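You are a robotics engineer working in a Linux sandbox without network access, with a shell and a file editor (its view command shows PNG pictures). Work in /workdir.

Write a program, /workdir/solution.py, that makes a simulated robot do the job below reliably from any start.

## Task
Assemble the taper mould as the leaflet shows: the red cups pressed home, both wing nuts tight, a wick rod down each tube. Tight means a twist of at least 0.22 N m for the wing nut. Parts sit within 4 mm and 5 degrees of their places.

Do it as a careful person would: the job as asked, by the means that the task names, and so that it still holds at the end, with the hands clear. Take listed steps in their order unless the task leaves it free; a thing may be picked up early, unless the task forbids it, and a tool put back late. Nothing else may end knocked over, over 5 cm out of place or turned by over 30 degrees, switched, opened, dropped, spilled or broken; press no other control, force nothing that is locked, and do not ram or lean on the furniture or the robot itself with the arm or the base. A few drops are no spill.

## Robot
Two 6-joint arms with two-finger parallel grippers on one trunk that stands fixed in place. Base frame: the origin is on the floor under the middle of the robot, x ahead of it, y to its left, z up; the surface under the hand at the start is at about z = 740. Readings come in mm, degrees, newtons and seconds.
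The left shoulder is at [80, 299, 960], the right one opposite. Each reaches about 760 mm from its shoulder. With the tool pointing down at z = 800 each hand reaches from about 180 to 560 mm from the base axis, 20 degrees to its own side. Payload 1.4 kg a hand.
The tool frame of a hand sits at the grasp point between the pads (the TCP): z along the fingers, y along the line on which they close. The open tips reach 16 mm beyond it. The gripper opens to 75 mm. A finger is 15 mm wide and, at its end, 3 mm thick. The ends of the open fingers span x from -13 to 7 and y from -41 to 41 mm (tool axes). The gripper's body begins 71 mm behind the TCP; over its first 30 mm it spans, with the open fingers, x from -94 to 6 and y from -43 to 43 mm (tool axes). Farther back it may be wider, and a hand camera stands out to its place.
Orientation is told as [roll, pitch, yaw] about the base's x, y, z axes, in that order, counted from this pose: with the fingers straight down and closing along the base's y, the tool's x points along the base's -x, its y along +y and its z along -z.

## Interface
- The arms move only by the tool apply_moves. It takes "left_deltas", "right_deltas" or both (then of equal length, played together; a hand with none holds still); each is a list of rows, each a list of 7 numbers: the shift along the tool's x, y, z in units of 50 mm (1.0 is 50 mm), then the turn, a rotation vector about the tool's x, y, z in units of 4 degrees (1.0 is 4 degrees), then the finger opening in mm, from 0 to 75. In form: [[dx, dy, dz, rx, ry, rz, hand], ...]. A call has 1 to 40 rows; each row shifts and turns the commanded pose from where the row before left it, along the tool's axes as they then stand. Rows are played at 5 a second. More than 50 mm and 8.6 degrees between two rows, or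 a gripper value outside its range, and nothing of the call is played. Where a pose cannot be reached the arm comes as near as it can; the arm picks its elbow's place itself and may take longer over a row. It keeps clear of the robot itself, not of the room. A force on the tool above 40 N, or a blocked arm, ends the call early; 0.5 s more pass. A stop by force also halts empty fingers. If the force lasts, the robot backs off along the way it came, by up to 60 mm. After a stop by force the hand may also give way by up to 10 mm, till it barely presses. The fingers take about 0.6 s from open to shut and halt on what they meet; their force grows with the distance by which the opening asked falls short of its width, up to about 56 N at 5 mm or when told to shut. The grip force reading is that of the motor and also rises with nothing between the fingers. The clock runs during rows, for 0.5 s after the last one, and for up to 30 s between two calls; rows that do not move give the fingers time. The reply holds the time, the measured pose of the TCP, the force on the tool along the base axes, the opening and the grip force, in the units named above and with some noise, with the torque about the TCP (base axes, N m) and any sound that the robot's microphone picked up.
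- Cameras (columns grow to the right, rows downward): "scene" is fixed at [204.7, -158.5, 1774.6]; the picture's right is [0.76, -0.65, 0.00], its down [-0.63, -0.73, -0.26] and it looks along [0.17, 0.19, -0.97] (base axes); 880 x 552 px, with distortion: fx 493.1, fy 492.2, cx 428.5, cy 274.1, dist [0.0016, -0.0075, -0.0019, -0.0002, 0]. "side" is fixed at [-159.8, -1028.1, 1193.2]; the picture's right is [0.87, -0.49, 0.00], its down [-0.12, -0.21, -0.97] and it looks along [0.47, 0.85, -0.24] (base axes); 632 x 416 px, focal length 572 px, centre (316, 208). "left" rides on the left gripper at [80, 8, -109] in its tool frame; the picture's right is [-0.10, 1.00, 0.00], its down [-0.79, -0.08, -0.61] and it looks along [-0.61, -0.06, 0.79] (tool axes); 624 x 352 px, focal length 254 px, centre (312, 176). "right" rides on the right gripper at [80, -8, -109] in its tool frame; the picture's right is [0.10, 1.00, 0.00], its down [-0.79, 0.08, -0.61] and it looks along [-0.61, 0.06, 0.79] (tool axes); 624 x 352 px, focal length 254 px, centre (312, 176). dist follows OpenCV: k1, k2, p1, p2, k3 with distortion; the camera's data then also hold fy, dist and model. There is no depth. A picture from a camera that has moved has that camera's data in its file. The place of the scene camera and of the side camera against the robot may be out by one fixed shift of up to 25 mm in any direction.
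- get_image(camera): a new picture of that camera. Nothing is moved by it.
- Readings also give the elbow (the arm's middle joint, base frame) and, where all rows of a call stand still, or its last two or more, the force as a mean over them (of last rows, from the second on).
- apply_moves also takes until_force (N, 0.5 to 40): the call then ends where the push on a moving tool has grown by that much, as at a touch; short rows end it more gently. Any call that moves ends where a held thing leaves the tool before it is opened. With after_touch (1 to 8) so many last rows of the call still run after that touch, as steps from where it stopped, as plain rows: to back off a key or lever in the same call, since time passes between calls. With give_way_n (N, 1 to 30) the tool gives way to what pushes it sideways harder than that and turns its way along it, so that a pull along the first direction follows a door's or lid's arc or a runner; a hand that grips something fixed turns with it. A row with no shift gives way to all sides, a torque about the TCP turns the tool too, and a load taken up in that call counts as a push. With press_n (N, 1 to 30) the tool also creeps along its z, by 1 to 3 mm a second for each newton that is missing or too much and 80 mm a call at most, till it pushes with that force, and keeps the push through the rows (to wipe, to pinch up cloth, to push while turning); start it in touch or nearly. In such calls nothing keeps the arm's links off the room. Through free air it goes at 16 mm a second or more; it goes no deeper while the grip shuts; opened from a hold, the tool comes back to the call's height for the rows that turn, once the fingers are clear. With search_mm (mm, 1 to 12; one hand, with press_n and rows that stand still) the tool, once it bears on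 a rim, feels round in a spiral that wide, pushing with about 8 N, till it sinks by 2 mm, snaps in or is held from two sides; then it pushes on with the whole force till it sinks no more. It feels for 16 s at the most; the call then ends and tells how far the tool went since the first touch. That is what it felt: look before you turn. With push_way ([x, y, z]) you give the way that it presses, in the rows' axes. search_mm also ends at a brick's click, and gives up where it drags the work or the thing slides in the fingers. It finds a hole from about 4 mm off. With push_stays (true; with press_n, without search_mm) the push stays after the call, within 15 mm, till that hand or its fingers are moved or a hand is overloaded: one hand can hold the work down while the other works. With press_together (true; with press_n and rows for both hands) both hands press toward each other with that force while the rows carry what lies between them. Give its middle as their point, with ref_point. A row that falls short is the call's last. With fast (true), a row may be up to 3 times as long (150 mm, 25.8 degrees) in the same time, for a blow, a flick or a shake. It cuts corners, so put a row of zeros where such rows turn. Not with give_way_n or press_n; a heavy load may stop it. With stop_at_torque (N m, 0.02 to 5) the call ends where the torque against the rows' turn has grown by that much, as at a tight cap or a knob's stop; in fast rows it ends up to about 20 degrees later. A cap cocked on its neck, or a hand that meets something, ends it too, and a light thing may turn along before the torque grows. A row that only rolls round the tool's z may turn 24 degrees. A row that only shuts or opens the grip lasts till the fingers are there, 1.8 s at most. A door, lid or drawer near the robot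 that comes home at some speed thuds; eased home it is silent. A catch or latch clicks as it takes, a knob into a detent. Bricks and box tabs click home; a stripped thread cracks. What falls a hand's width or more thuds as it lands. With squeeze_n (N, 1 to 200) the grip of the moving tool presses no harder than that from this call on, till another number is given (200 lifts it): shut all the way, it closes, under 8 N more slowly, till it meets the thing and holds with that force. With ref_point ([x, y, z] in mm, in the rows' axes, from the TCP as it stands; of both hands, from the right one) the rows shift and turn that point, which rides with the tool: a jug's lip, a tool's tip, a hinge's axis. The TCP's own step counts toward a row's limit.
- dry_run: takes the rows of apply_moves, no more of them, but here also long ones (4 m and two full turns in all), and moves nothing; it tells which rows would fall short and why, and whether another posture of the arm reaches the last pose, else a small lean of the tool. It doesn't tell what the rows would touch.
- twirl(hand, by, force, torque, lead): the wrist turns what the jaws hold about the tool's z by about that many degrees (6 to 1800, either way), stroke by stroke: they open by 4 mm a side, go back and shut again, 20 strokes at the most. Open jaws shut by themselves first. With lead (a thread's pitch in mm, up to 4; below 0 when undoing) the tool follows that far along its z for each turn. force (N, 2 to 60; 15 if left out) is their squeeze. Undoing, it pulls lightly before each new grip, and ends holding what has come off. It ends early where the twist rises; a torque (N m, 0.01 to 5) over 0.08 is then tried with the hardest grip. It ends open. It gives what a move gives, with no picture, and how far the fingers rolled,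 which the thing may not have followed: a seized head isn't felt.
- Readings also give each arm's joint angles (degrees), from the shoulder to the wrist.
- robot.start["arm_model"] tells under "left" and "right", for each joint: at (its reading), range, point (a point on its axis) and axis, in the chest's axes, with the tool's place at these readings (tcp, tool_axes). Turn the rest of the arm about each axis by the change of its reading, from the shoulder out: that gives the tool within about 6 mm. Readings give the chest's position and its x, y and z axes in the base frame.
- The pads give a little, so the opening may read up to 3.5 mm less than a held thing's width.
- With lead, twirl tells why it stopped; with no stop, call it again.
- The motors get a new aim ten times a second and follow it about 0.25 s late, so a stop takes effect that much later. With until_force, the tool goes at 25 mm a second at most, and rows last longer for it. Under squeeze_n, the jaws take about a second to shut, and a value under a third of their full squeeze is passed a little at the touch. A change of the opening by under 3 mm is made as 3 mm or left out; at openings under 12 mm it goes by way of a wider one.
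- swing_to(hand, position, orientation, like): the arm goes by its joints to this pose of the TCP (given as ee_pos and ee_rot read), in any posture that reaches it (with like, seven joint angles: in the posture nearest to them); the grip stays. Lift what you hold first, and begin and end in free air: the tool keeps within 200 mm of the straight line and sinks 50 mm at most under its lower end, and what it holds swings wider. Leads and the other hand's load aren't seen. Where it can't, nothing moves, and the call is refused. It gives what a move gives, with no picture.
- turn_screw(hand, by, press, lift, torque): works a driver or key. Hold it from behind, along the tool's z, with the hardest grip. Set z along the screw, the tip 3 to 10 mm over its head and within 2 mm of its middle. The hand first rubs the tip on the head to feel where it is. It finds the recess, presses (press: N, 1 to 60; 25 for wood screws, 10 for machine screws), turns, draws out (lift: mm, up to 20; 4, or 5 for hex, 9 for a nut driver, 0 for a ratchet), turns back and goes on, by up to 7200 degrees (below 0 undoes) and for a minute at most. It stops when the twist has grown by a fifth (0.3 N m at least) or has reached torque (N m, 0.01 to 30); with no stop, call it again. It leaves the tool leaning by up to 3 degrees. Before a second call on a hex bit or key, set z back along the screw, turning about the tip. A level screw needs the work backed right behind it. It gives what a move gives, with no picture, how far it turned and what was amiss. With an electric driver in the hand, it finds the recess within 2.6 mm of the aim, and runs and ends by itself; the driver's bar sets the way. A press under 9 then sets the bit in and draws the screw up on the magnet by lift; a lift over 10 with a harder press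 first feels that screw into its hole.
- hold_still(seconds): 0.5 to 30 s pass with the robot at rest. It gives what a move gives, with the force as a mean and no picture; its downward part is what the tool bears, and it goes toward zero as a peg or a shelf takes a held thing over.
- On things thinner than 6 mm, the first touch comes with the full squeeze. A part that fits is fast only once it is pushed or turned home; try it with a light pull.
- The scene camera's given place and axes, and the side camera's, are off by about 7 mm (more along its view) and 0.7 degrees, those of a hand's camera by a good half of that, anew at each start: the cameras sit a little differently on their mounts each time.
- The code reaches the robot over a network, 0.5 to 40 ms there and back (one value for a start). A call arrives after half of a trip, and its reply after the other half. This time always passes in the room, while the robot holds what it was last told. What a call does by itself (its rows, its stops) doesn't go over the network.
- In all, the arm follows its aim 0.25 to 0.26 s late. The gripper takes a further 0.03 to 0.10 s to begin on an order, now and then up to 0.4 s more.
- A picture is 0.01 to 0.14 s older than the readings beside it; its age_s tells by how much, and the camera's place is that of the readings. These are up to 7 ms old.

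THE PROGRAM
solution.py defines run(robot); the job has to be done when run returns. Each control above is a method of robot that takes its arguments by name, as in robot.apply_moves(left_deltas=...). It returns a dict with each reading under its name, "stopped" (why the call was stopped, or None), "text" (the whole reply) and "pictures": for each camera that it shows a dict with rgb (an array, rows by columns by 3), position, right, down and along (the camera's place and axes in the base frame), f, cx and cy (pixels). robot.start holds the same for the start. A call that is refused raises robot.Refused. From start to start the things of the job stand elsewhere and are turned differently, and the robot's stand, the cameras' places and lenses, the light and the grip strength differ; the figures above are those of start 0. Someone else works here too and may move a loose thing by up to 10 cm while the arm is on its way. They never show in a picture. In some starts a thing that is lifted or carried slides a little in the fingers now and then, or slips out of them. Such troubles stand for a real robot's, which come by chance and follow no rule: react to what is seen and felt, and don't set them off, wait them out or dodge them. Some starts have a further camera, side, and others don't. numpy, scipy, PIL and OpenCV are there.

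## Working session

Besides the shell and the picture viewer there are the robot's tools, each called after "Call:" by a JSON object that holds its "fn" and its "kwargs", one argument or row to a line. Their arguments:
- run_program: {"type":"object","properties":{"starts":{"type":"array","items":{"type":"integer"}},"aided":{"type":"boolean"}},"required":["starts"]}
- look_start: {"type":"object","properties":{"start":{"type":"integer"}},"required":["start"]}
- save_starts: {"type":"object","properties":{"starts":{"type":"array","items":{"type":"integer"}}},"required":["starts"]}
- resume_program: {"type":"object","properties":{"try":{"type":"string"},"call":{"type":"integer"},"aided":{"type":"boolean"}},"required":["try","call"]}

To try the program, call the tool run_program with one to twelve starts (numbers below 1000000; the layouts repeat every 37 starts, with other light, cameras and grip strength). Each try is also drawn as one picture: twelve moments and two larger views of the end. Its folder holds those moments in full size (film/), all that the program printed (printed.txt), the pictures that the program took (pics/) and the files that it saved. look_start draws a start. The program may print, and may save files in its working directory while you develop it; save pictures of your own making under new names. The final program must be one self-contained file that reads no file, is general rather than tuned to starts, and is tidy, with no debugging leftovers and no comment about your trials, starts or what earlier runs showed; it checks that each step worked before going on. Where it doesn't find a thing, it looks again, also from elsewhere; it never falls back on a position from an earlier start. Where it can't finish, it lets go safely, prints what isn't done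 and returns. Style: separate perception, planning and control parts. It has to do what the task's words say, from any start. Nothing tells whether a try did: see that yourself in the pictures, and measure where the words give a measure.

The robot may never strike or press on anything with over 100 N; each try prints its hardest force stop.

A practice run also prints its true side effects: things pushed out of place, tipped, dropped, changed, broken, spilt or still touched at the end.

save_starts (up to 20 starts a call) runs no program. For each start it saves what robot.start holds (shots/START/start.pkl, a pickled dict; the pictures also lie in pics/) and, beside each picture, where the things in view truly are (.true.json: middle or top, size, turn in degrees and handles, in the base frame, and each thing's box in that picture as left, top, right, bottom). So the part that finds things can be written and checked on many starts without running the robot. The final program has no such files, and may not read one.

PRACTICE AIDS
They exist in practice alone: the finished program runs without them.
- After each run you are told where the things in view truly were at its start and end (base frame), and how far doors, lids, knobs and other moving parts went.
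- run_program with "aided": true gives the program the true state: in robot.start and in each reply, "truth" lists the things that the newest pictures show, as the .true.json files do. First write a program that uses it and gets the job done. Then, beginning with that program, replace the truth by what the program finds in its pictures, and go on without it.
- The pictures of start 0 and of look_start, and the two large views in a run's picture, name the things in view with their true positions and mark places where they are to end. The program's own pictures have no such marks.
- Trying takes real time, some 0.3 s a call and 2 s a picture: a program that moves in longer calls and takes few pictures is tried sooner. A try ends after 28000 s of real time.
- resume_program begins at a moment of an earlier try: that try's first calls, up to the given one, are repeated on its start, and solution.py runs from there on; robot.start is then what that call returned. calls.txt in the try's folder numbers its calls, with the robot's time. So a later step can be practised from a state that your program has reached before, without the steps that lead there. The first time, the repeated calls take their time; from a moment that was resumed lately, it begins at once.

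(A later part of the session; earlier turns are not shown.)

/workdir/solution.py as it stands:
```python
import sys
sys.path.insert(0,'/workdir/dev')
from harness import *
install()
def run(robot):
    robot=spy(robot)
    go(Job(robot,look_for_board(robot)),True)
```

```bash
cd /workdir; ls; ls dev | head -150; wc dev/src/*.py; ls runs | tail -15
```

```text
dev
pics
runs
shots
solution.py
start0
tmp
__pycache__
build.py
ck.txt
cv.py
d.py
data.py
e1.py
e2.py
e3.py
e4.py
e5.py
ed.py
ex.py
ex2.py
full.py
harness.py
hv.py
kin0.py
lg.sh
lose.py
mould.py
mould_030.py
ov.py
pl.py
plot.py
pm.py
r1.py
r2.py
r3.py
r4.py
rc.py
rect.py
src
src_025
src_026
src_028
src_030
src_035
src_037
strat.py
t1.py
t10.py
t11.py
t12.py
t13.py
t14.py
t15.py
t16.py
t17.py
t2.py
t20.py
t21.py
t22.py
t23.py
t24.py
t25.py
t26.py
t27.py
t28.py
t29.py
t3.py
t30.py
t31.py
t32.py
t33.py
t34.py
t35.py
t36.py
t37.py
t4.py
t40.py
t41.py
t42.py
t43.py
t44.py
t45.py
t46.py
t47.py
t48.py
t49.py
t5.py
t50.py
t51.py
t52.py
t53.py
t54.py
t55.py
t56.py
t57.py
t58.py
t59.py
t6.py
t60.py
t61.py
t62.py
t63.py
t64.py
t65.py
t66.py
t67.py
t68.py
t69.py
t7.py
t70.py
t71.py
t72.py
t8.py
t80.py
t81.py
t82.py
t83.py
t84.py
t85.py
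t86.py
t87.py
t88.py
t89.py
t9.py
t90.py
t91.py
undefined.py
variant.txt
vis0.py
viz.py
vw.py
   128    447   3820 dev/src/a_geometry.py
   197   1369   9589 dev/src/b_shapes.py
   188   1211   9968 dev/src/c_kinematics.py
   240   1411  11601 dev/src/d_edges.py
   106    664   5403 dev/src/e_board.py
   406   2899  22266 dev/src/f_parts.py
   215   1403  12028 dev/src/g_workspace.py
   117    926   6737 dev/src/h_clearance.py
   480   3562  27618 dev/src/i_plans.py
   236   1416  12781 dev/src/m_arm.py
   333   1725  15472 dev/src/n_hand.py
    71    328   3262 dev/src/o_nuts.py
   214   1073  10263 dev/src/p_job.py
  2931  18434 150808 total
035_start158
035_start159
036_start10
037_start160
037_start161
037_start162
037_start163
037_start164
037_start165
037_start166
037_start167
037_start168
037_start169
037_start170
037_start171
```

```bash
cd /workdir; cat dev/build.py; cat dev/r1.py | tail -30
```

```text
import glob,sys
def source(upto='z'):
    fs=[f for f in sorted(glob.glob('/workdir/dev/src/*.py')) if f.split('/')[-1][0]<=upto]
    return '\n\n\n'.join(open(f).read().strip('\n') for f in fs)+'\n'
if __name__=='__main__':
    s=source(); open('/workdir/dev/mould.py','w').write(s)
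    if 'final' in sys.argv: open('/workdir/solution.py','w').write(s)
    print(s.count('\n'),'lines')
import sys
sys.path.insert(0,'/workdir/dev')
from harness import *
install()
CK={137:'028_start137/ck/322',128:'028_start128/ck/310',134:'028_start134/ck/401'}
def run(robot):
    go(resume(robot,'/workdir/runs/%s.pkl'%open('/workdir/dev/ck.txt').read().strip()),kinds=(CUP,TUBE,PLATE))
```

```bash
cd /workdir/dev; cat t17.py; diff -r src_037 src; cat src/i_plans.py
```

```text
"""planner on true layouts"""
from t14 import *
def true_parts(s,rng):
    P=[]
    for t in truth(s):
        k=kind_of(t); c=t['c']
        if k is None: continue
        if k is ROD: f=racked_rod(c[0])
        elif k is PLATE: f=resting_plate()
        elif k is NUT:
            R=about(EZ,t['yaw']*DEG)@about(EX,t['tilt']*DEG)
            if t['tilt'] in(95,153,154): R=R@about(EZ,22*DEG)
            f=lowered(k,pose(R,c-R@[0,0,5]))
        elif t['tilt']<5: f=pose(position=c)
        else:
            out=np.array([np.sign(c[0]),0,0.]) if abs(c[1])<385 and abs(c[0])>160 else EY
            if s==5 and k is TUBE and c[0]>160: out=heading(25*DEG)
            if k is TUBE: f=pose(swing(EZ,out),c)
            else: f=pose(turn(np.cross(EZ,out)*t['tilt']*DEG),c)
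        P.append(Part(k,f))
    return P
def world(s):
    rng=np.random.default_rng(0); B=pose(position=np.r_[base_of(s)[:2],0]); W=Workspace(B,rng); W.leaflet=[]; W.parts=true_parts(s,rng)
    M={a:ArmModel(invert(B)@shoulder_frame(a),pose(position=(80,0,-109))) for a in SIDES}
    for m in M.values(): m.values[9]=float(os.environ.get('OFF',0))*DEG
    return W,Planner(W,M)
if __name__=='__main__':
  kinds=[k for k in(CUP,TUBE,PLATE,NUT,ROD)]; only=os.environ.get("K")
  for s in map(int,sys.argv[1:]):
    W,P=world(s); t0=time.time(); o=f'{s} {base_of(s)[:2].astype(int)}'
    for k in kinds:
        o+=" "+k.name.split()[-1][0].upper()+":"; n=0
        if only and o[-2] not in only:
            for p,i in zip(W.loose(k),W.free_places(k)): p.frame=PLACES[k][i]; p.place=i; p.fast=True
        while (W.free_places(k) or any(p.slack for p in W.parts)) and n<14:
            n+=1; free=W.free_places(k); tk=P.plan_taking([p for p in W.parts if p.slack] or W.loose(k))
            if not np.isfinite(tk.cost):
                o+=' FAIL'+str([(p.middle[:2].astype(int).tolist(),round(p.tilt/DEG)) for p in W.loose(k)])
                for p,i in zip(W.loose(k),W.free_places(k)): p.frame=PLACES[k][i]; p.place=i; p.fast=True
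                break
            tk.part.place=None; W.parts.remove(tk.part); W.held=tk.part; pt=P.plan_putting(tk.side,tk.part,tk.grip); W.held=None; W.parts.append(tk.part)
            if not np.isfinite(pt.cost): o+=' NOPUT'; break
            o+=f" {tk.side[0]}{slant(tk.tool)/DEG:.0f}>{slant(pt.goal@tk.grip)/DEG:.0f}"
            if k is PLATE: o+=f' sk{np.arcsin(abs(tk.tool[2,1]))/DEG:.0f} off{abs(carry(tk.grip,10*EZ)[0]):.0f} w{widths(PLATE,tk.grip):.0f} ({tk.cost:.0f})'
            if pt.place is None:
                o+='s'; f=pt.goal; P.used_rests.append(f)
                if k is PLATE: o+=str(pos(f)[:2].astype(int))+str(round(yaw_of(f)/DEG))
                if k in(NUT,CUP) and axis_of(f)[2]>.7: f=pose(swing(axis_of(f),EZ)@rot(f),pos(f))
                tk.part.frame=pt.goal if k is ROD and axis_of(f)[2]>.7 else lowered(k,levelled(k,f))
                if tk.part.tilt>.1: o+='L'
            else: tk.part.frame,tk.part.place,tk.part.fast=pt.goal,pt.place,pt.for_good; P.used_rests=[]; o+=f'#{pt.place}'+'w'*(not pt.for_good) if k is ROD else ''
    print(o,f'{time.time()-t0:.0f}s',flush=True)
diff -r src_037/b_shapes.py src/b_shapes.py
54a55
> TUBE_TOP = 867.0
diff -r src_037/h_clearance.py src/h_clearance.py
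37a38,42
> def column(piece):
>     """A piece with all that lies under it."""
>     return np.r_[piece, piece * (1, 1, 0) + TABLE_TOP * EZ]
> 
> 
diff -r src_037/i_plans.py src/i_plans.py
182c182,185
<         """All but one part. Once the guide plate is on, it and the tubes are as firm as a floor."""
---
>         """All but one part, each with the room under it, since the hand comes from above.
> 
>         Once the guide plate is on, it and the tubes are as firm as a floor.
>         """
187,188c190,191
<         return Obstacles([piece for part in parts if part not in firm for piece in part.pieces] + FIXTURES + room,
<                          FLOORS + [part.pieces[0] for part in firm])
---
>         loose = [column(piece) for part in parts if part not in firm for piece in part.pieces]
>         return Obstacles(loose + FIXTURES + room, FLOORS + [column(part.pieces[0]) for part in firm])
diff -r src_037/n_hand.py src/n_hand.py
215a216,222
>     def draw_back(self):
>         """Lifts the held rod till the fingertips are out of its tube, where they would jam as they open."""
>         for _ in range(4):
>             lack = TUBE_TOP + 0.5 - carry(self.arm.tool, FINGER_PAD)[:, 2].min()
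>             if lack > 0:
>                 self.arm.creep(shifted(self.arm.tool, (lack + 1) * EZ)[None], FINGERTIPS)
> 
309a317
>             self.draw_back()
# ======================================================================================================
# Planning: grips and moves
# ======================================================================================================

ENTRY = {CUP: 15.0, TUBE: 18.0, PLATE: 31.0, NUT: 16.0, ROD: 103.0}  # from where a part is lowered into its place
FINGER_ROOM, RELEASE_ROOM = 8.0, 5.0  # between each open finger and the part
ROOMS = ((FINGER_ROOM, 0.0), (FINGER_ROOM / 2, LAST_RESORT))  # for taking a part, with their costs
REGRIP_COST = 8.0
ROD_FALL = 6.0  # how far a rod may drop into its tube when it is let go
# For turning, a nut is held by its hub, with the tool tipped so that the wrist stays over the stud.
HUB_GRIP = pose(about(EY, -15 * DEG) @ FINGERS_DOWN, 1.5 * EZ) @ pose(position=(-1, 0, -13.5))
SWEEP, WING_ROOM = 95 * DEG, 52.0


@dataclass
class Grips:
    """Ways to hold a part: the tool's poses in the part's frame, and how poor each is."""

    tools: np.ndarray
    costs: np.ndarray

    def __getitem__(self, chosen):
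        return Grips(self.tools[chosen], self.costs[chosen])


def make_grips(*families):
    """Each family: the turns about the part's z, x and y, the points taken and the pads' points, with costs."""
    tools, costs = [], []
    for spin, skew, tilt_range, points, pads in families:
        tilts = np.arange(*tilt_range, 7.5) * DEG
        turned = about(EZ, spin * DEG) @ about(EX, skew * DEG) @ about(EY, tilts) @ FINGERS_DOWN
        for *point, point_cost in points:
            for x, z, pad_cost in pads:
                tools.append(pose(turned, point) @ pose(position=(-x, 0, -z)))
                costs += [point_cost + pad_cost + abs(skew) / 10] * len(turned)
    return Grips(np.concatenate(tools), np.array(costs))


ALL_ROUND = (-180, 180)
TIP_PADS = [(-1, 10, 0), (-0.5, 12, 0.6), (-7, 7.5, 0.3), (-6, 10, 1.0), (2.5, 12.5, 1.2)]
EDGE_PADS = [(4.3, 14.2, 2.5), (1, 13.8, 2), (-3.8, 12.4, 2)]  # for a flag that lies flat
PLATE_POINTS = [(x, 0, 0, (x / 75) ** 2) for x in range(-120, 121, 30)]
# With one finger in a hole, a hand that has to lean far over still gets a good hold of the plate, by the web beside it.
PLATE_WEB = 14.0
WEB_POINTS = [(x, side * (22 - PLATE_WEB / 2), 0, 1 + (x / 50) ** 2) for x in SOCKETS for side in (1, -1)]
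GRIPS = {
    CUP: make_grips((0, 0, ALL_ROUND, [(0, 0, 5, 0), (0, 0, 9, 0.3)], [(-1, 10, 0.2), (-3, 6, 0), (-1, 12.5, 1.5)])),
    TUBE: make_grips((0, 0, ALL_ROUND, [(0, 0, 25, 0), (0, 0, 8, 0.5)], [(-1, 9, 0.6), (-3, 3, 0), (-1, 12, 1.8)])),
    PLATE: make_grips(*[(0, skew, (-30, 31), PLATE_POINTS, [(-2, 7, 0.3), (-4, 1, 0)]) for skew in (0, 14, -14)],
                      (0, 0, (-30, 31), PLATE_POINTS, [(-1, 12, 1), (0, 13.3, 2)]),
                      *[(0, skew, (-30, 8), WEB_POINTS, [(-1.5, 8, 0), (-0.5, 10.5, 1)]) for skew in (26, -26)],
                      *[(0, skew, (-30, 8), WEB_POINTS, [(-1, 10.5, 2), (0, 12.5, 4)]) for skew in (0, 14, -14)]),
    NUT: make_grips((0, 0, ALL_ROUND, [(0, 0, 0.5, 0)], TIP_PADS[:2]),
                    (90, 0, ALL_ROUND, [(0, 0, 8.1, 1)], [(-2, 7, 0)])),
    ROD: make_grips((0, 0, ALL_ROUND, [(0, 0, 3, 0)], [(-1, 9, 0)]),
                    (90, 0, ALL_ROUND, [(0, 0, 0, 1)], TIP_PADS[:3] + EDGE_PADS)),
}


def tool_attitudes(yaw, skew, tilt):
    """The tool's orientations for angles in degrees: its heading, then how it leans along its y and its x."""
    return about(EZ, yaw * DEG) @ about(EX, skew * DEG) @ about(EY, tilt * DEG) @ FINGERS_DOWN


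def pinches(part, any_way):
    """Grips across a squat part or a rod's flag as it lies: along its x, or from any side."""
    yaw, skew, tilt = (grid(range(0, 360, 15), (0, -12, 12, -24, 24), range(-48, 49, 12)) if any_way
                       else grid((0, 180), [0], range(-48, 49, 4)))
    rotations = tool_attitudes(yaw + yaw_of(part.frame) / DEG + 90, skew, tilt)
    points, closing = carry(part.frame, part.kind.body), rotations[..., 1]
    spans = closing @ points.T
    ends = np.stack([np.exp((sign * spans - (sign * spans).max(1, keepdims=True)) / 0.7) for sign in (1, -1)], 1)
    contacts = ends @ points / ends.sum(-1, keepdims=True)
    opposed = angle_between(contacts[:, 0] - contacts[:, 1], closing) < 28 * DEG
    contacts = np.where(opposed[:, None, None], contacts, points.mean(0) if part.kind is ROD else part.middle)
    lowest = np.take_along_axis(contacts, contacts[..., 2:].argmin(1)[:, None], 1)[:, 0]
    lowest += closing * ((spans.max(1) + spans.min(1)) / 2 - (lowest * closing).sum(1))[:, None]
    sideways = np.arange(-10, 11, 2.0)[:, None, None] * unit(np.cross(closing, EZ))
    tools = shifted(pose(rotations, lowest) @ pose(position=(2, 0, -7)), sideways)
    clearances = tip_clearance(tools, np.ptp(spans, axis=1) + 2 * FINGER_ROOM)
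    tools = shifted(tools, np.maximum(1 - clearances, 0)[..., None] * EZ)
    edges = faces(FINGER_PAD[:, ::2])
    margins = -(carry(invert(tools), contacts)[..., ::2] @ edges[:, :2].T + edges[:, 2]).max(-1).max(-1)
    best = (np.minimum(margins, 4) - 0.01 * norm(sideways)).argmax(0), np.arange(len(yaw))
    costs = 3.0 * ~opposed + abs(np.sin(yaw * DEG)) + np.maximum(2.5 - margins[best], 0) ** 2 / 2
    off_wire = (abs(closing @ axis_of(part.frame)) < 0.8) | (part.kind is not ROD)
    return Grips(invert(part.frame) @ tools[best], costs)[(margins[best] > -0.5) & off_wire]


def tip_clearance(tools, openings):
    """How high the fingertips stay over the ground as they open this wide."""
    sides = (np.asarray(openings)[..., None] / 2 + 3) * np.array([-1, -0.5, 0.5, 1])
    points = (carry(tools, FINGER_PAD)[..., None, :, :] + sides[..., None, None] * tools[..., None, None, :3, 1])
    return (points[..., 2] - ground(points)).min((-1, -2))


def widths(kind, tools):
    """How wide a part is between the fingers, for poses of the tool in its frame."""
    by_web = (kind is PLATE) & (abs(carry(tools, 10 * EZ)[..., 1]) > 9)
    return np.where(by_web, PLATE_WEB, np.ptp(tools[..., :3, 1] @ kind.body.T, axis=-1))


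def displaced(grip, meant, actual):
    """The grip that results from another tool pose than was meant; the fingers centre the part and square it."""
    return grip @ nudged(np.eye(4), difference(invert(meant) @ actual, np.eye(4)) * (1, 0, 1, 0, 1, 0))


@dataclass
class Taking:
    """A plan to take a part, with the cost of all that follows from it."""

    cost: float = np.inf
    side: str = None
    part: Part = None
    tool: np.ndarray = None
    grip: np.ndarray = None  # the tool's pose in the part's frame once the fingers have shut
    room: float = FINGER_ROOM

    @property
    def opening(self):
        return widths(self.part.kind, invert(self.part.frame) @ self.tool) + 2 * self.room


@dataclass
class Putting:
    """A plan to put a held part into a place, or down somewhere; for good, or for a new grip."""

    cost: float = np.inf
    goal: np.ndarray = None
    place: int = None
    for_good: bool = False


@dataclass
class Turning:
    """A plan to turn a nut. The hand rolls round an axis that leans toward its shoulder as far as it has to."""

    cost: float = np.inf
    side: str = None
    azimuth: float = 0.0
    lean: float = 0.0

    @property
    def attitude(self):
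        return about(EZ, self.azimuth) @ about(EY, -self.lean)

    def tools(self, centre, rolls):
        return pose(self.attitude @ about(EZ, rolls), centre) @ HUB_GRIP

    def roll(self, tool):
        return yaw_of(self.attitude.T @ rot(tool @ invert(HUB_GRIP)))

    def first_roll(self, nut):
        """The roll farthest back at which the wings lie between the fingers."""
        return SWEEP - (SWEEP + self.azimuth - yaw_of(nut.frame)) % np.pi


def spins(kind, free=False):
    """The turns about a part's z that make no difference."""
    return pose(about(EZ, np.arange(0, 360, 15 if kind.round or free else 180) * DEG))


def lift_height(part):
    """How far a part has to be lifted straight up before it can be carried off."""
    if stands(part, ROD):
        return ENTRY[ROD] if abs(part.frame[1, 3]) < BASE[:, 1].max() else RACK[:, 2].max() - MAT_TOP + 7
    return 30.0


def cheapest(plans):
    return min(plans, key=lambda plan: plan.cost)


class Planner:
    """Chooses the arm, the grip and the way of each move."""

    def __init__(self, workspace, models):
        self.workspace, self.models = workspace, models
        self.used_rests = []  # those of the part that is being worked on; none is used twice

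    def obstacles(self, but=None):
        """All but one part, each with the room under it, since the hand comes from above.

        Once the guide plate is on, it and the tubes are as firm as a floor.
        """
        parts = [part for part in self.workspace.parts if part is not but]
        firm = [part for part in parts if part.place is not None and part.kind in (PLATE, TUBE)
                and self.workspace.mounted(PLATE)]
        room = [self.workspace.platform + np.sign(PLATFORM - PLATFORM.mean(0)) * 12] + (self.workspace.leaflet or [])
        loose = [column(piece) for part in parts if part not in firm for piece in part.pieces]
        return Obstacles(loose + FIXTURES + room, FLOORS + [column(part.pieces[0]) for part in firm])

    def rate(self, side, tools, openings, rise, obstacles, costs, keep=3, target=None):
        """For a table of tool poses, the cheapest of each column that can be reached from straight above.

        The hand has to be clear of the obstacles whether open or shut, and of the target while it is open.
        Gives the costs and the rows.
        """
        model, shape = self.models[side], tools.shape[:2]
        costs = np.where(slant(tools) < 62 * DEG, costs + np.zeros(shape), np.inf)
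        live = np.isfinite(costs)
        ends = np.stack(model.solve(shifted(tools[live], np.array([0, rise])[:, None, None] * EZ), 1)[:2])
        costs[live] += strain(ends[:, 0]) + strain(ends[:, 1]) / 2 + ends[0, 0, :, 5] ** 2 / 5
        openings = openings + np.zeros(shape)
        checked = ~np.isfinite(costs) | (openings > WIDE_OPEN)
        costs[checked] = np.inf
        for _ in range(4):
            rank = np.argsort(np.argsort(np.where(checked, np.inf, costs), 0), 0)
            due = ~checked & (rank < keep) & (costs < np.where(checked, costs, np.inf).min(0) - 0.2)
            if due.any():
                way = shifted(tools[due], np.array([0, 0.4, 1])[:, None, None] * rise * EZ)
< truncated lines 299-333 >
...0], tools[best[1], np.arange(len(grips.costs))]

    def fittings(self, side, kind, place, grips, obstacles):
        """The cost of putting a part into its place with each grip, and the part's poses for it."""
        goals = PLACES[kind][place] @ spins(kind, free=kind is NUT)
        tools = goals[:, None] @ grips.tools
        costs = (slant(tools) / (25 * DEG if kind in (CUP, NUT) else 35 * DEG)) ** 2
        costs += (norm(pos(grips.tools)[:, :2]) / 28) ** 2 * (kind is PLATE)
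        costs[slant(tools) > (33 if kind is NUT else 53) * DEG] = np.inf
        openings = widths(kind, grips.tools) + 2 * RELEASE_ROOM
        tools = shifted(tools, ROD_FALL * (kind is ROD) * EZ)
        costs, rows = self.rate(side, tools, openings, max(ENTRY[kind], 25), obstacles, costs)
        return costs, goals[rows]

    def spots(self, part):
        """Free places on the mat to put a part down at: some that both arms reach, and some handy for each."""
        x, y = grid(np.arange(-120, 141, 15.0), np.arange(-270, 281, 15.0))
        places = np.c_[x, y]
        boxes = bounds(self.workspace.pieces(part) + FIXTURES + [BASE] + RESTS)[..., :2]
        room = norm(np.maximum(boxes[:, 0] - places[:, None], places[:, None] - boxes[:, 1]).clip(0)).min(1)
        room = room - min(part.kind.radius, 25)
        costs = np.where(room > 8, 4 * np.maximum(1 - room / 45, 0) ** 2, np.inf)
        reaches = np.array([norm(places - pos(model.shoulder())[:2]) for model in self.models.values()])
        chosen = []
        for awkwardness in [reaches.max(0), abs(reaches[0] - 400), abs(reaches[1] - 400)] * 3:
            best = np.argmin(costs + awkwardness / 50)
            if np.isfinite(costs[best]):
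                chosen.append(np.r_[places[best], MAT_TOP])
                costs[norm(places - places[best]) < 40] = np.inf
        return chosen

    def has_room(self, part, frames):
        balls = np.pad(carry(frames, part.kind.wires), ((0, 0), (0, 0), (0, 1)))
        return Obstacles(self.workspace.pieces(part) + FIXTURES, []).gaps(balls) > 8

    def rests(self, part):
        """Groups of poses in which a part could wait for a new grip, the most useful first."""
        def free(frames):
            used = np.array(self.used_rests + [part.frame])[:, None]
            again = (norm(pos(frames) - pos(used)) < 20) & (angle_between(axis_of(frames), axis_of(used)) < 25 * DEG)
            return frames[self.has_room(part, frames) & ~again.any(0)]

        kind = part.kind
        if kind is ROD:
            yield [PLACES[ROD][place] for place in self.workspace.free_places(ROD)]
        spots = self.spots(part)
        for rotation in [swing(up, EZ) for up in kind.rests[:2]] * bool(spots):
            yaws = np.arange(12) * 150 if rotation[2, 2] < 0.99 else [0] if kind.round else (0, 90, 45, 135)
            frames = np.array([pose(about(EZ, yaw * DEG) @ rotation, spot) for spot in spots for yaw in yaws])
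            frames = lowered(kind, shifted(frames, -rot(frames) @ kind.middle))
            yield free(frames[(ground(carry(frames, kind.wires)) == MAT_TOP).all(1)])

    def settings(self, side, kind, rest, grips, obstacles):
        """The cost of putting a part down with each grip so that it comes to a rest, and its poses for it.

        A squat part may be let go tipped, and the plate on a long edge; they right themselves. A rod may wait in a
        tube turned in any way.
        """
        in_tube = stands(Part(kind, rest), ROD)
        turns = spins(kind, free=in_tube)
        frames, tips = (rest @ turns)[:, None], np.array([0, 10, 19, 26, 32, 37])[:, None, None] * DEG
        if kind in (TUBE, ROD) or (kind is CUP and axis_of(rest)[2] < 0.9):
            tips = tips[:1]
        tools = frames @ grips.tools
        tippings = unit(np.cross(axis_of(tools), -EZ)) * np.minimum(tips, slant(tools))[..., None]
        rotations = turn(tippings @ np.outer(rest[:3, 0], rest[:3, 0]) if kind is PLATE else tippings) @ rot(frames)
        positions = carry(rest, kind.middle) - rotations @ kind.middle
        positions[..., 2] = carry(rest, kind.vertices)[:, 2].min() - (rotations[..., 2, :] @ kind.vertices.T).min(-1)
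        goals = pose(rotations, positions).reshape(-1, len(grips.costs), 4, 4)
        tools = goals @ grips.tools
        costs = np.repeat((tips[:, 0] / (17 * DEG)) ** 2, len(turns), 0) + (slant(tools) / (45 * DEG)) ** 2
        openings = widths(kind, grips.tools) + 2 * RELEASE_ROOM
        falls = np.maximum(1 - tip_clearance(tools, openings), 0)
        goals = shifted(goals, falls[..., None] * EZ)
        tools = shifted(goals @ grips.tools, ROD_FALL * in_tube * EZ)
        costs = np.where((abs(tools[..., 2, 1]) < 0.6) & (falls < 8), costs + (falls / 2.5) ** 2, np.inf)
        costs, rows = self.rate(side, tools, openings, lift_height(Part(kind, rest)), obstacles, costs, keep=5)
        return costs, goals[rows, np.arange(len(rows))]

    def finishes(self, side, kind, grips, obstacles):
        """For each grip, the best way straight into a free place.

        Rods fill the tube farthest from the rack first. A tube that has drawn a cup out goes back to that socket.
        """
        parked = [place for place, part in self.workspace.mounted(kind).items()
                  if part.slack and (kind is ROD or part.doubts)]
        free = sorted(self.workspace.free_places(kind) + parked * (self.workspace.held is None))
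        urgent = [place for place, cup in self.workspace.mounted(CUP).items() if cup.slack and place in free]
        options = [(*self.fittings(side, kind, place, grips, obstacles), place)
                   for place in (free[-1:] if kind is ROD else urgent or free)]
        return [cheapest(Putting(costs[i], goals[i], place, True) for costs, goals, place in options)
                for i in range(len(grips.costs))]

    def prospect(self, part, obstacles, finish_costs):
        """The cost of going on with a part that waits somewhere, by the better arm."""
        pinched = part.kind is NUT and part.tilt > 30 * DEG
        grips = pinches(part, False) if pinched else GRIPS[part.kind]
        awry = slant(grips.tools) / DEG
        righting = np.where(awry < (86 if pinched else 76), 4 + (np.maximum(awry - 55, 0) / 12) ** 2, 2 * REGRIP_COST)
        righting += LAST_RESORT * (part.kind is ROD)
        return min((self.takings(side, part, grips, obstacles)[0]
                    + np.minimum(np.inf if pinched else finish_costs[side], REGRIP_COST + righting)).min()
                   for side in self.models)

    def detours(self, side, part, grips, obstacles, finish_costs):
        """For each grip, the best way to put a part down so that either arm can go on from there."""
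        kind, best = part.kind, [Putting()] * len(grips.costs)
        for rests in self.rests(part):
            found = 0
            for rest in rests:
                costs, goals = self.settings(side, kind, rest, grips, obstacles)
                if np.isfinite(costs).any():
                    waiting = Part(kind, rest)
                    prospect = min(self.prospect(waiting, obstacles, finish_costs), 2 * LAST_RESORT)
                    place = next((i for i, frame in enumerate(PLACES[kind]) if frame is rest), None)
                    best = [cheapest([old, Putting(REGRIP_COST + cost + prospect, goal, place)])
                            for old, cost, goal in zip(best, costs, goals)]
                    found += prospect < REGRIP_COST + (4 if axis_of(rest)[2] > 0.9 else 8)
                    if found > 2:
                        return best
            if found:
                break
        return best

    def finish_costs(self, kind, obstacles):
        """For each side and grip, the cost of getting a held part into its place; a rod may wait in a tube first."""
        costs, waits = {}, [PLACES[ROD][place] for place in self.workspace.free_places(ROD) if kind is ROD]
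        for side in self.models:
            direct = [putting.cost for putting in self.finishes(side, kind, GRIPS[kind], obstacles)]
            later = [REGRIP_COST + 2 + self.settings(side, kind, wait, GRIPS[kind], obstacles)[0] for wait in waits]
            costs[side] = np.min([direct] + later, 0)
        return costs

    def plan_taking(self, parts, sides=SIDES):
        """The best way to take one of these parts of a kind: for its place if that can be, else for a detour."""
        kind, obstacles = parts[0].kind, {part: self.obstacles(but=part) for part in parts}
        finish_costs, best = self.finish_costs(kind, obstacles[parts[0]]), Taking()
        for any_way in (False, True)[:1 if kind in (TUBE, PLATE) or stands(parts[0], ROD) else 2]:
            options = []
            for part in parts:
                grips = pinches(part, any_way) if any_way or (kind is NUT and part.tilt > 30 * DEG) else GRIPS[kind]
                options += [(side, part, grips, *self.takings(side, part, grips, obstacles[part]))
                            for side in sides if len(grips.costs)]
            for side, part, grips, costs, tools in options:
                if grips is GRIPS[kind]:
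                    totals = costs + finish_costs[side]
                    i = totals.argmin()
                    best = cheapest([best, Taking(totals[i], side, part, tools[i], grips.tools[i])])
            for side, part, grips, costs, tools in sorted(options, key=lambda option: option[3].min()):
                if best.cost > REGRIP_COST + costs.min() + 4:
                    chosen = np.argsort(costs)[:min(70, np.isfinite(costs).sum())]
                    detours = self.detours(side, part, grips[chosen], obstacles[part], finish_costs)
                    best = cheapest([best] + [Taking(costs[i] + detour.cost, side, part, tools[i], grips.tools[i])
                                              for i, detour in zip(chosen, detours)])
            if best.cost < LAST_RESORT:
                break
        return best

    def revised(self, plan, before):
        """A plan to take a part that seemed to have another pose before, made to fit the latest picture."""
        part = plan.part
        if part not in self.workspace.parts:
            raise Interrupted("the part isn't where it was")
        self.workspace.sharpen(part)
        change, ideal = difference(part.frame, before), part.frame @ invert(before) @ plan.tool
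        tools = np.stack([ideal, pose(rot(plan.tool), pos(ideal))])[int(stands(part, ROD)):]
        rooms, penalties = np.array(ROOMS).T[..., None]
        costs, rows = self.rate(plan.side, np.stack([tools, tools]), plan.opening + 2 * (rooms - plan.room),
                                lift_height(part), self.obstacles(but=part), penalties)
        slight = norm(change[:3]) < 2.5 and norm(change[3:]) < 8 * DEG
        worse = costs.min() > LAST_RESORT * (1 + plan.cost // LAST_RESORT)
        if norm(change[:3]) > 15 or norm(change[3:]) > 15 * DEG or (worse and not slight):
            raise Interrupted("the part lies otherwise than it seemed")
        chosen = 0 if costs[0] < costs[-1] + 0.5 else -1
        plan.tool, plan.room = tools[chosen], rooms[rows[chosen], 0]
        plan.grip = displaced(plan.grip, ideal, plan.tool)
        return plan

    def plan_turning(self, nut):
        obstacles, centre, plans = self.obstacles(but=nut), pos(PLACES[NUT][nut.place]) - 3 * EZ, []
        for side, model in self.models.items():
            x, y, _ = centre - pos(model.shoulder())
            for lean in np.arange(0, 17, 2) * DEG:
                plan = Turning(0.0, side, np.arctan2(y, x), lean)
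                tools = plan.tools(centre, np.linspace(-SWEEP, SWEEP, 13))
                plan.cost = self.rate(side, tools[None], WING_ROOM, 15, obstacles, (lean / (8 * DEG)) ** 2)[0].max()
                plans.append(plan)
        return cheapest(plans)

    def viewpoint(self, point, poorness, screens, distances):
        """The side and the joints for a close look at a point; poorness rates the directions to the camera."""
        *angles, distance = grid(range(0, 360, 15), (-25, 0, 25), range(-45, 46, 15), distances)
        rotations, obstacles, best = tool_attitudes(*angles), self.obstacles(), (2 * LAST_RESORT, None, None)
        for side in SIDES:
            seat = self.models[side].seat()
            tools = pose(rotations, point) @ pose(position=-carry(seat, distance[:, None] * (0, -0.1, 1)))
            eyes = pos(tools @ seat)
            costs = poorness(unit(eyes - point)) + 20 * screened(point, eyes, screens) + distance / 50
            costs += np.where(pos(tools)[:, 2] > point[2] + 30, (slant(tools) / (45 * DEG)) ** 2, np.inf)
            cost, row = self.rate(side, tools[:, None], WIDE_OPEN, 10, obstacles, costs[:, None], keep=20)
            best = min(best, (cost[0], side, self.models[side].solve(tools[row[0]])[0]), key=lambda entry: entry[0])
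        return best[1:]

    def plan_pressing(self, part):
        """The most upright way to grip a part that sits in its place."""
        plans, grips = [], GRIPS[part.kind]
        for side in self.models:
            costs, tools = self.takings(side, part, grips, self.obstacles(but=part))
            costs += (slant(tools) / (15 * DEG)) ** 2
            plans.append(Taking(costs.min(), side, part, tools[costs.argmin()], grips.tools[costs.argmin()]))
        return cheapest(plans)

    def plan_putting(self, side, part, grip, handicap=0.0):
        """The best way on with a part that is held with this pose of the tool in its frame.

        The handicap counts against putting it straight into its place.
        """
        grips, obstacles = Grips(grip[None], np.zeros(1)), self.obstacles(but=part)
        plans = self.finishes(side, part.kind, grips, obstacles)
        plans[0].cost += handicap
        if plans[0].cost > REGRIP_COST + 4:
            plans += self.detours(side, part, grips, obstacles, self.finish_costs(part.kind, obstacles))
        return cheapest(plans)

    def plan_riddance(self, side, part, grip):
        """The last resort for a held part: to be let go over a free spot, so that it falls and topples least."""
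        kind, spots = part.kind, np.array(self.spots(part))
        rotations = tool_attitudes(*grid(range(0, 360, 15), (-25, 0, 25), range(-45, 46, 15)))[:, None] @ rot(grip).T
        goals = lowered(kind, pose(rotations, spots - rotations @ kind.middle).reshape(-1, 4, 4))
        opening = widths(kind, grip) + 2 * RELEASE_ROOM
        goals = shifted(goals, np.maximum(3 - tip_clearance(goals @ grip, opening), 0)[:, None] * EZ)
        costs = ((carry(goals, kind.middle)[:, 2] - MAT_TOP) / 4 + unrest(kind, goals) / (30 * DEG)
                 + (slant(goals @ grip) / (45 * DEG)) ** 2 + LAST_RESORT * ~self.has_room(part, goals))
        cost, row = self.rate(side, (goals @ grip)[:, None], opening, 30, self.obstacles(but=part), costs[:, None], 60)
        return Putting(cost[0], goals[row[0] if np.isfinite(cost[0]) else costs.argmin()])
```

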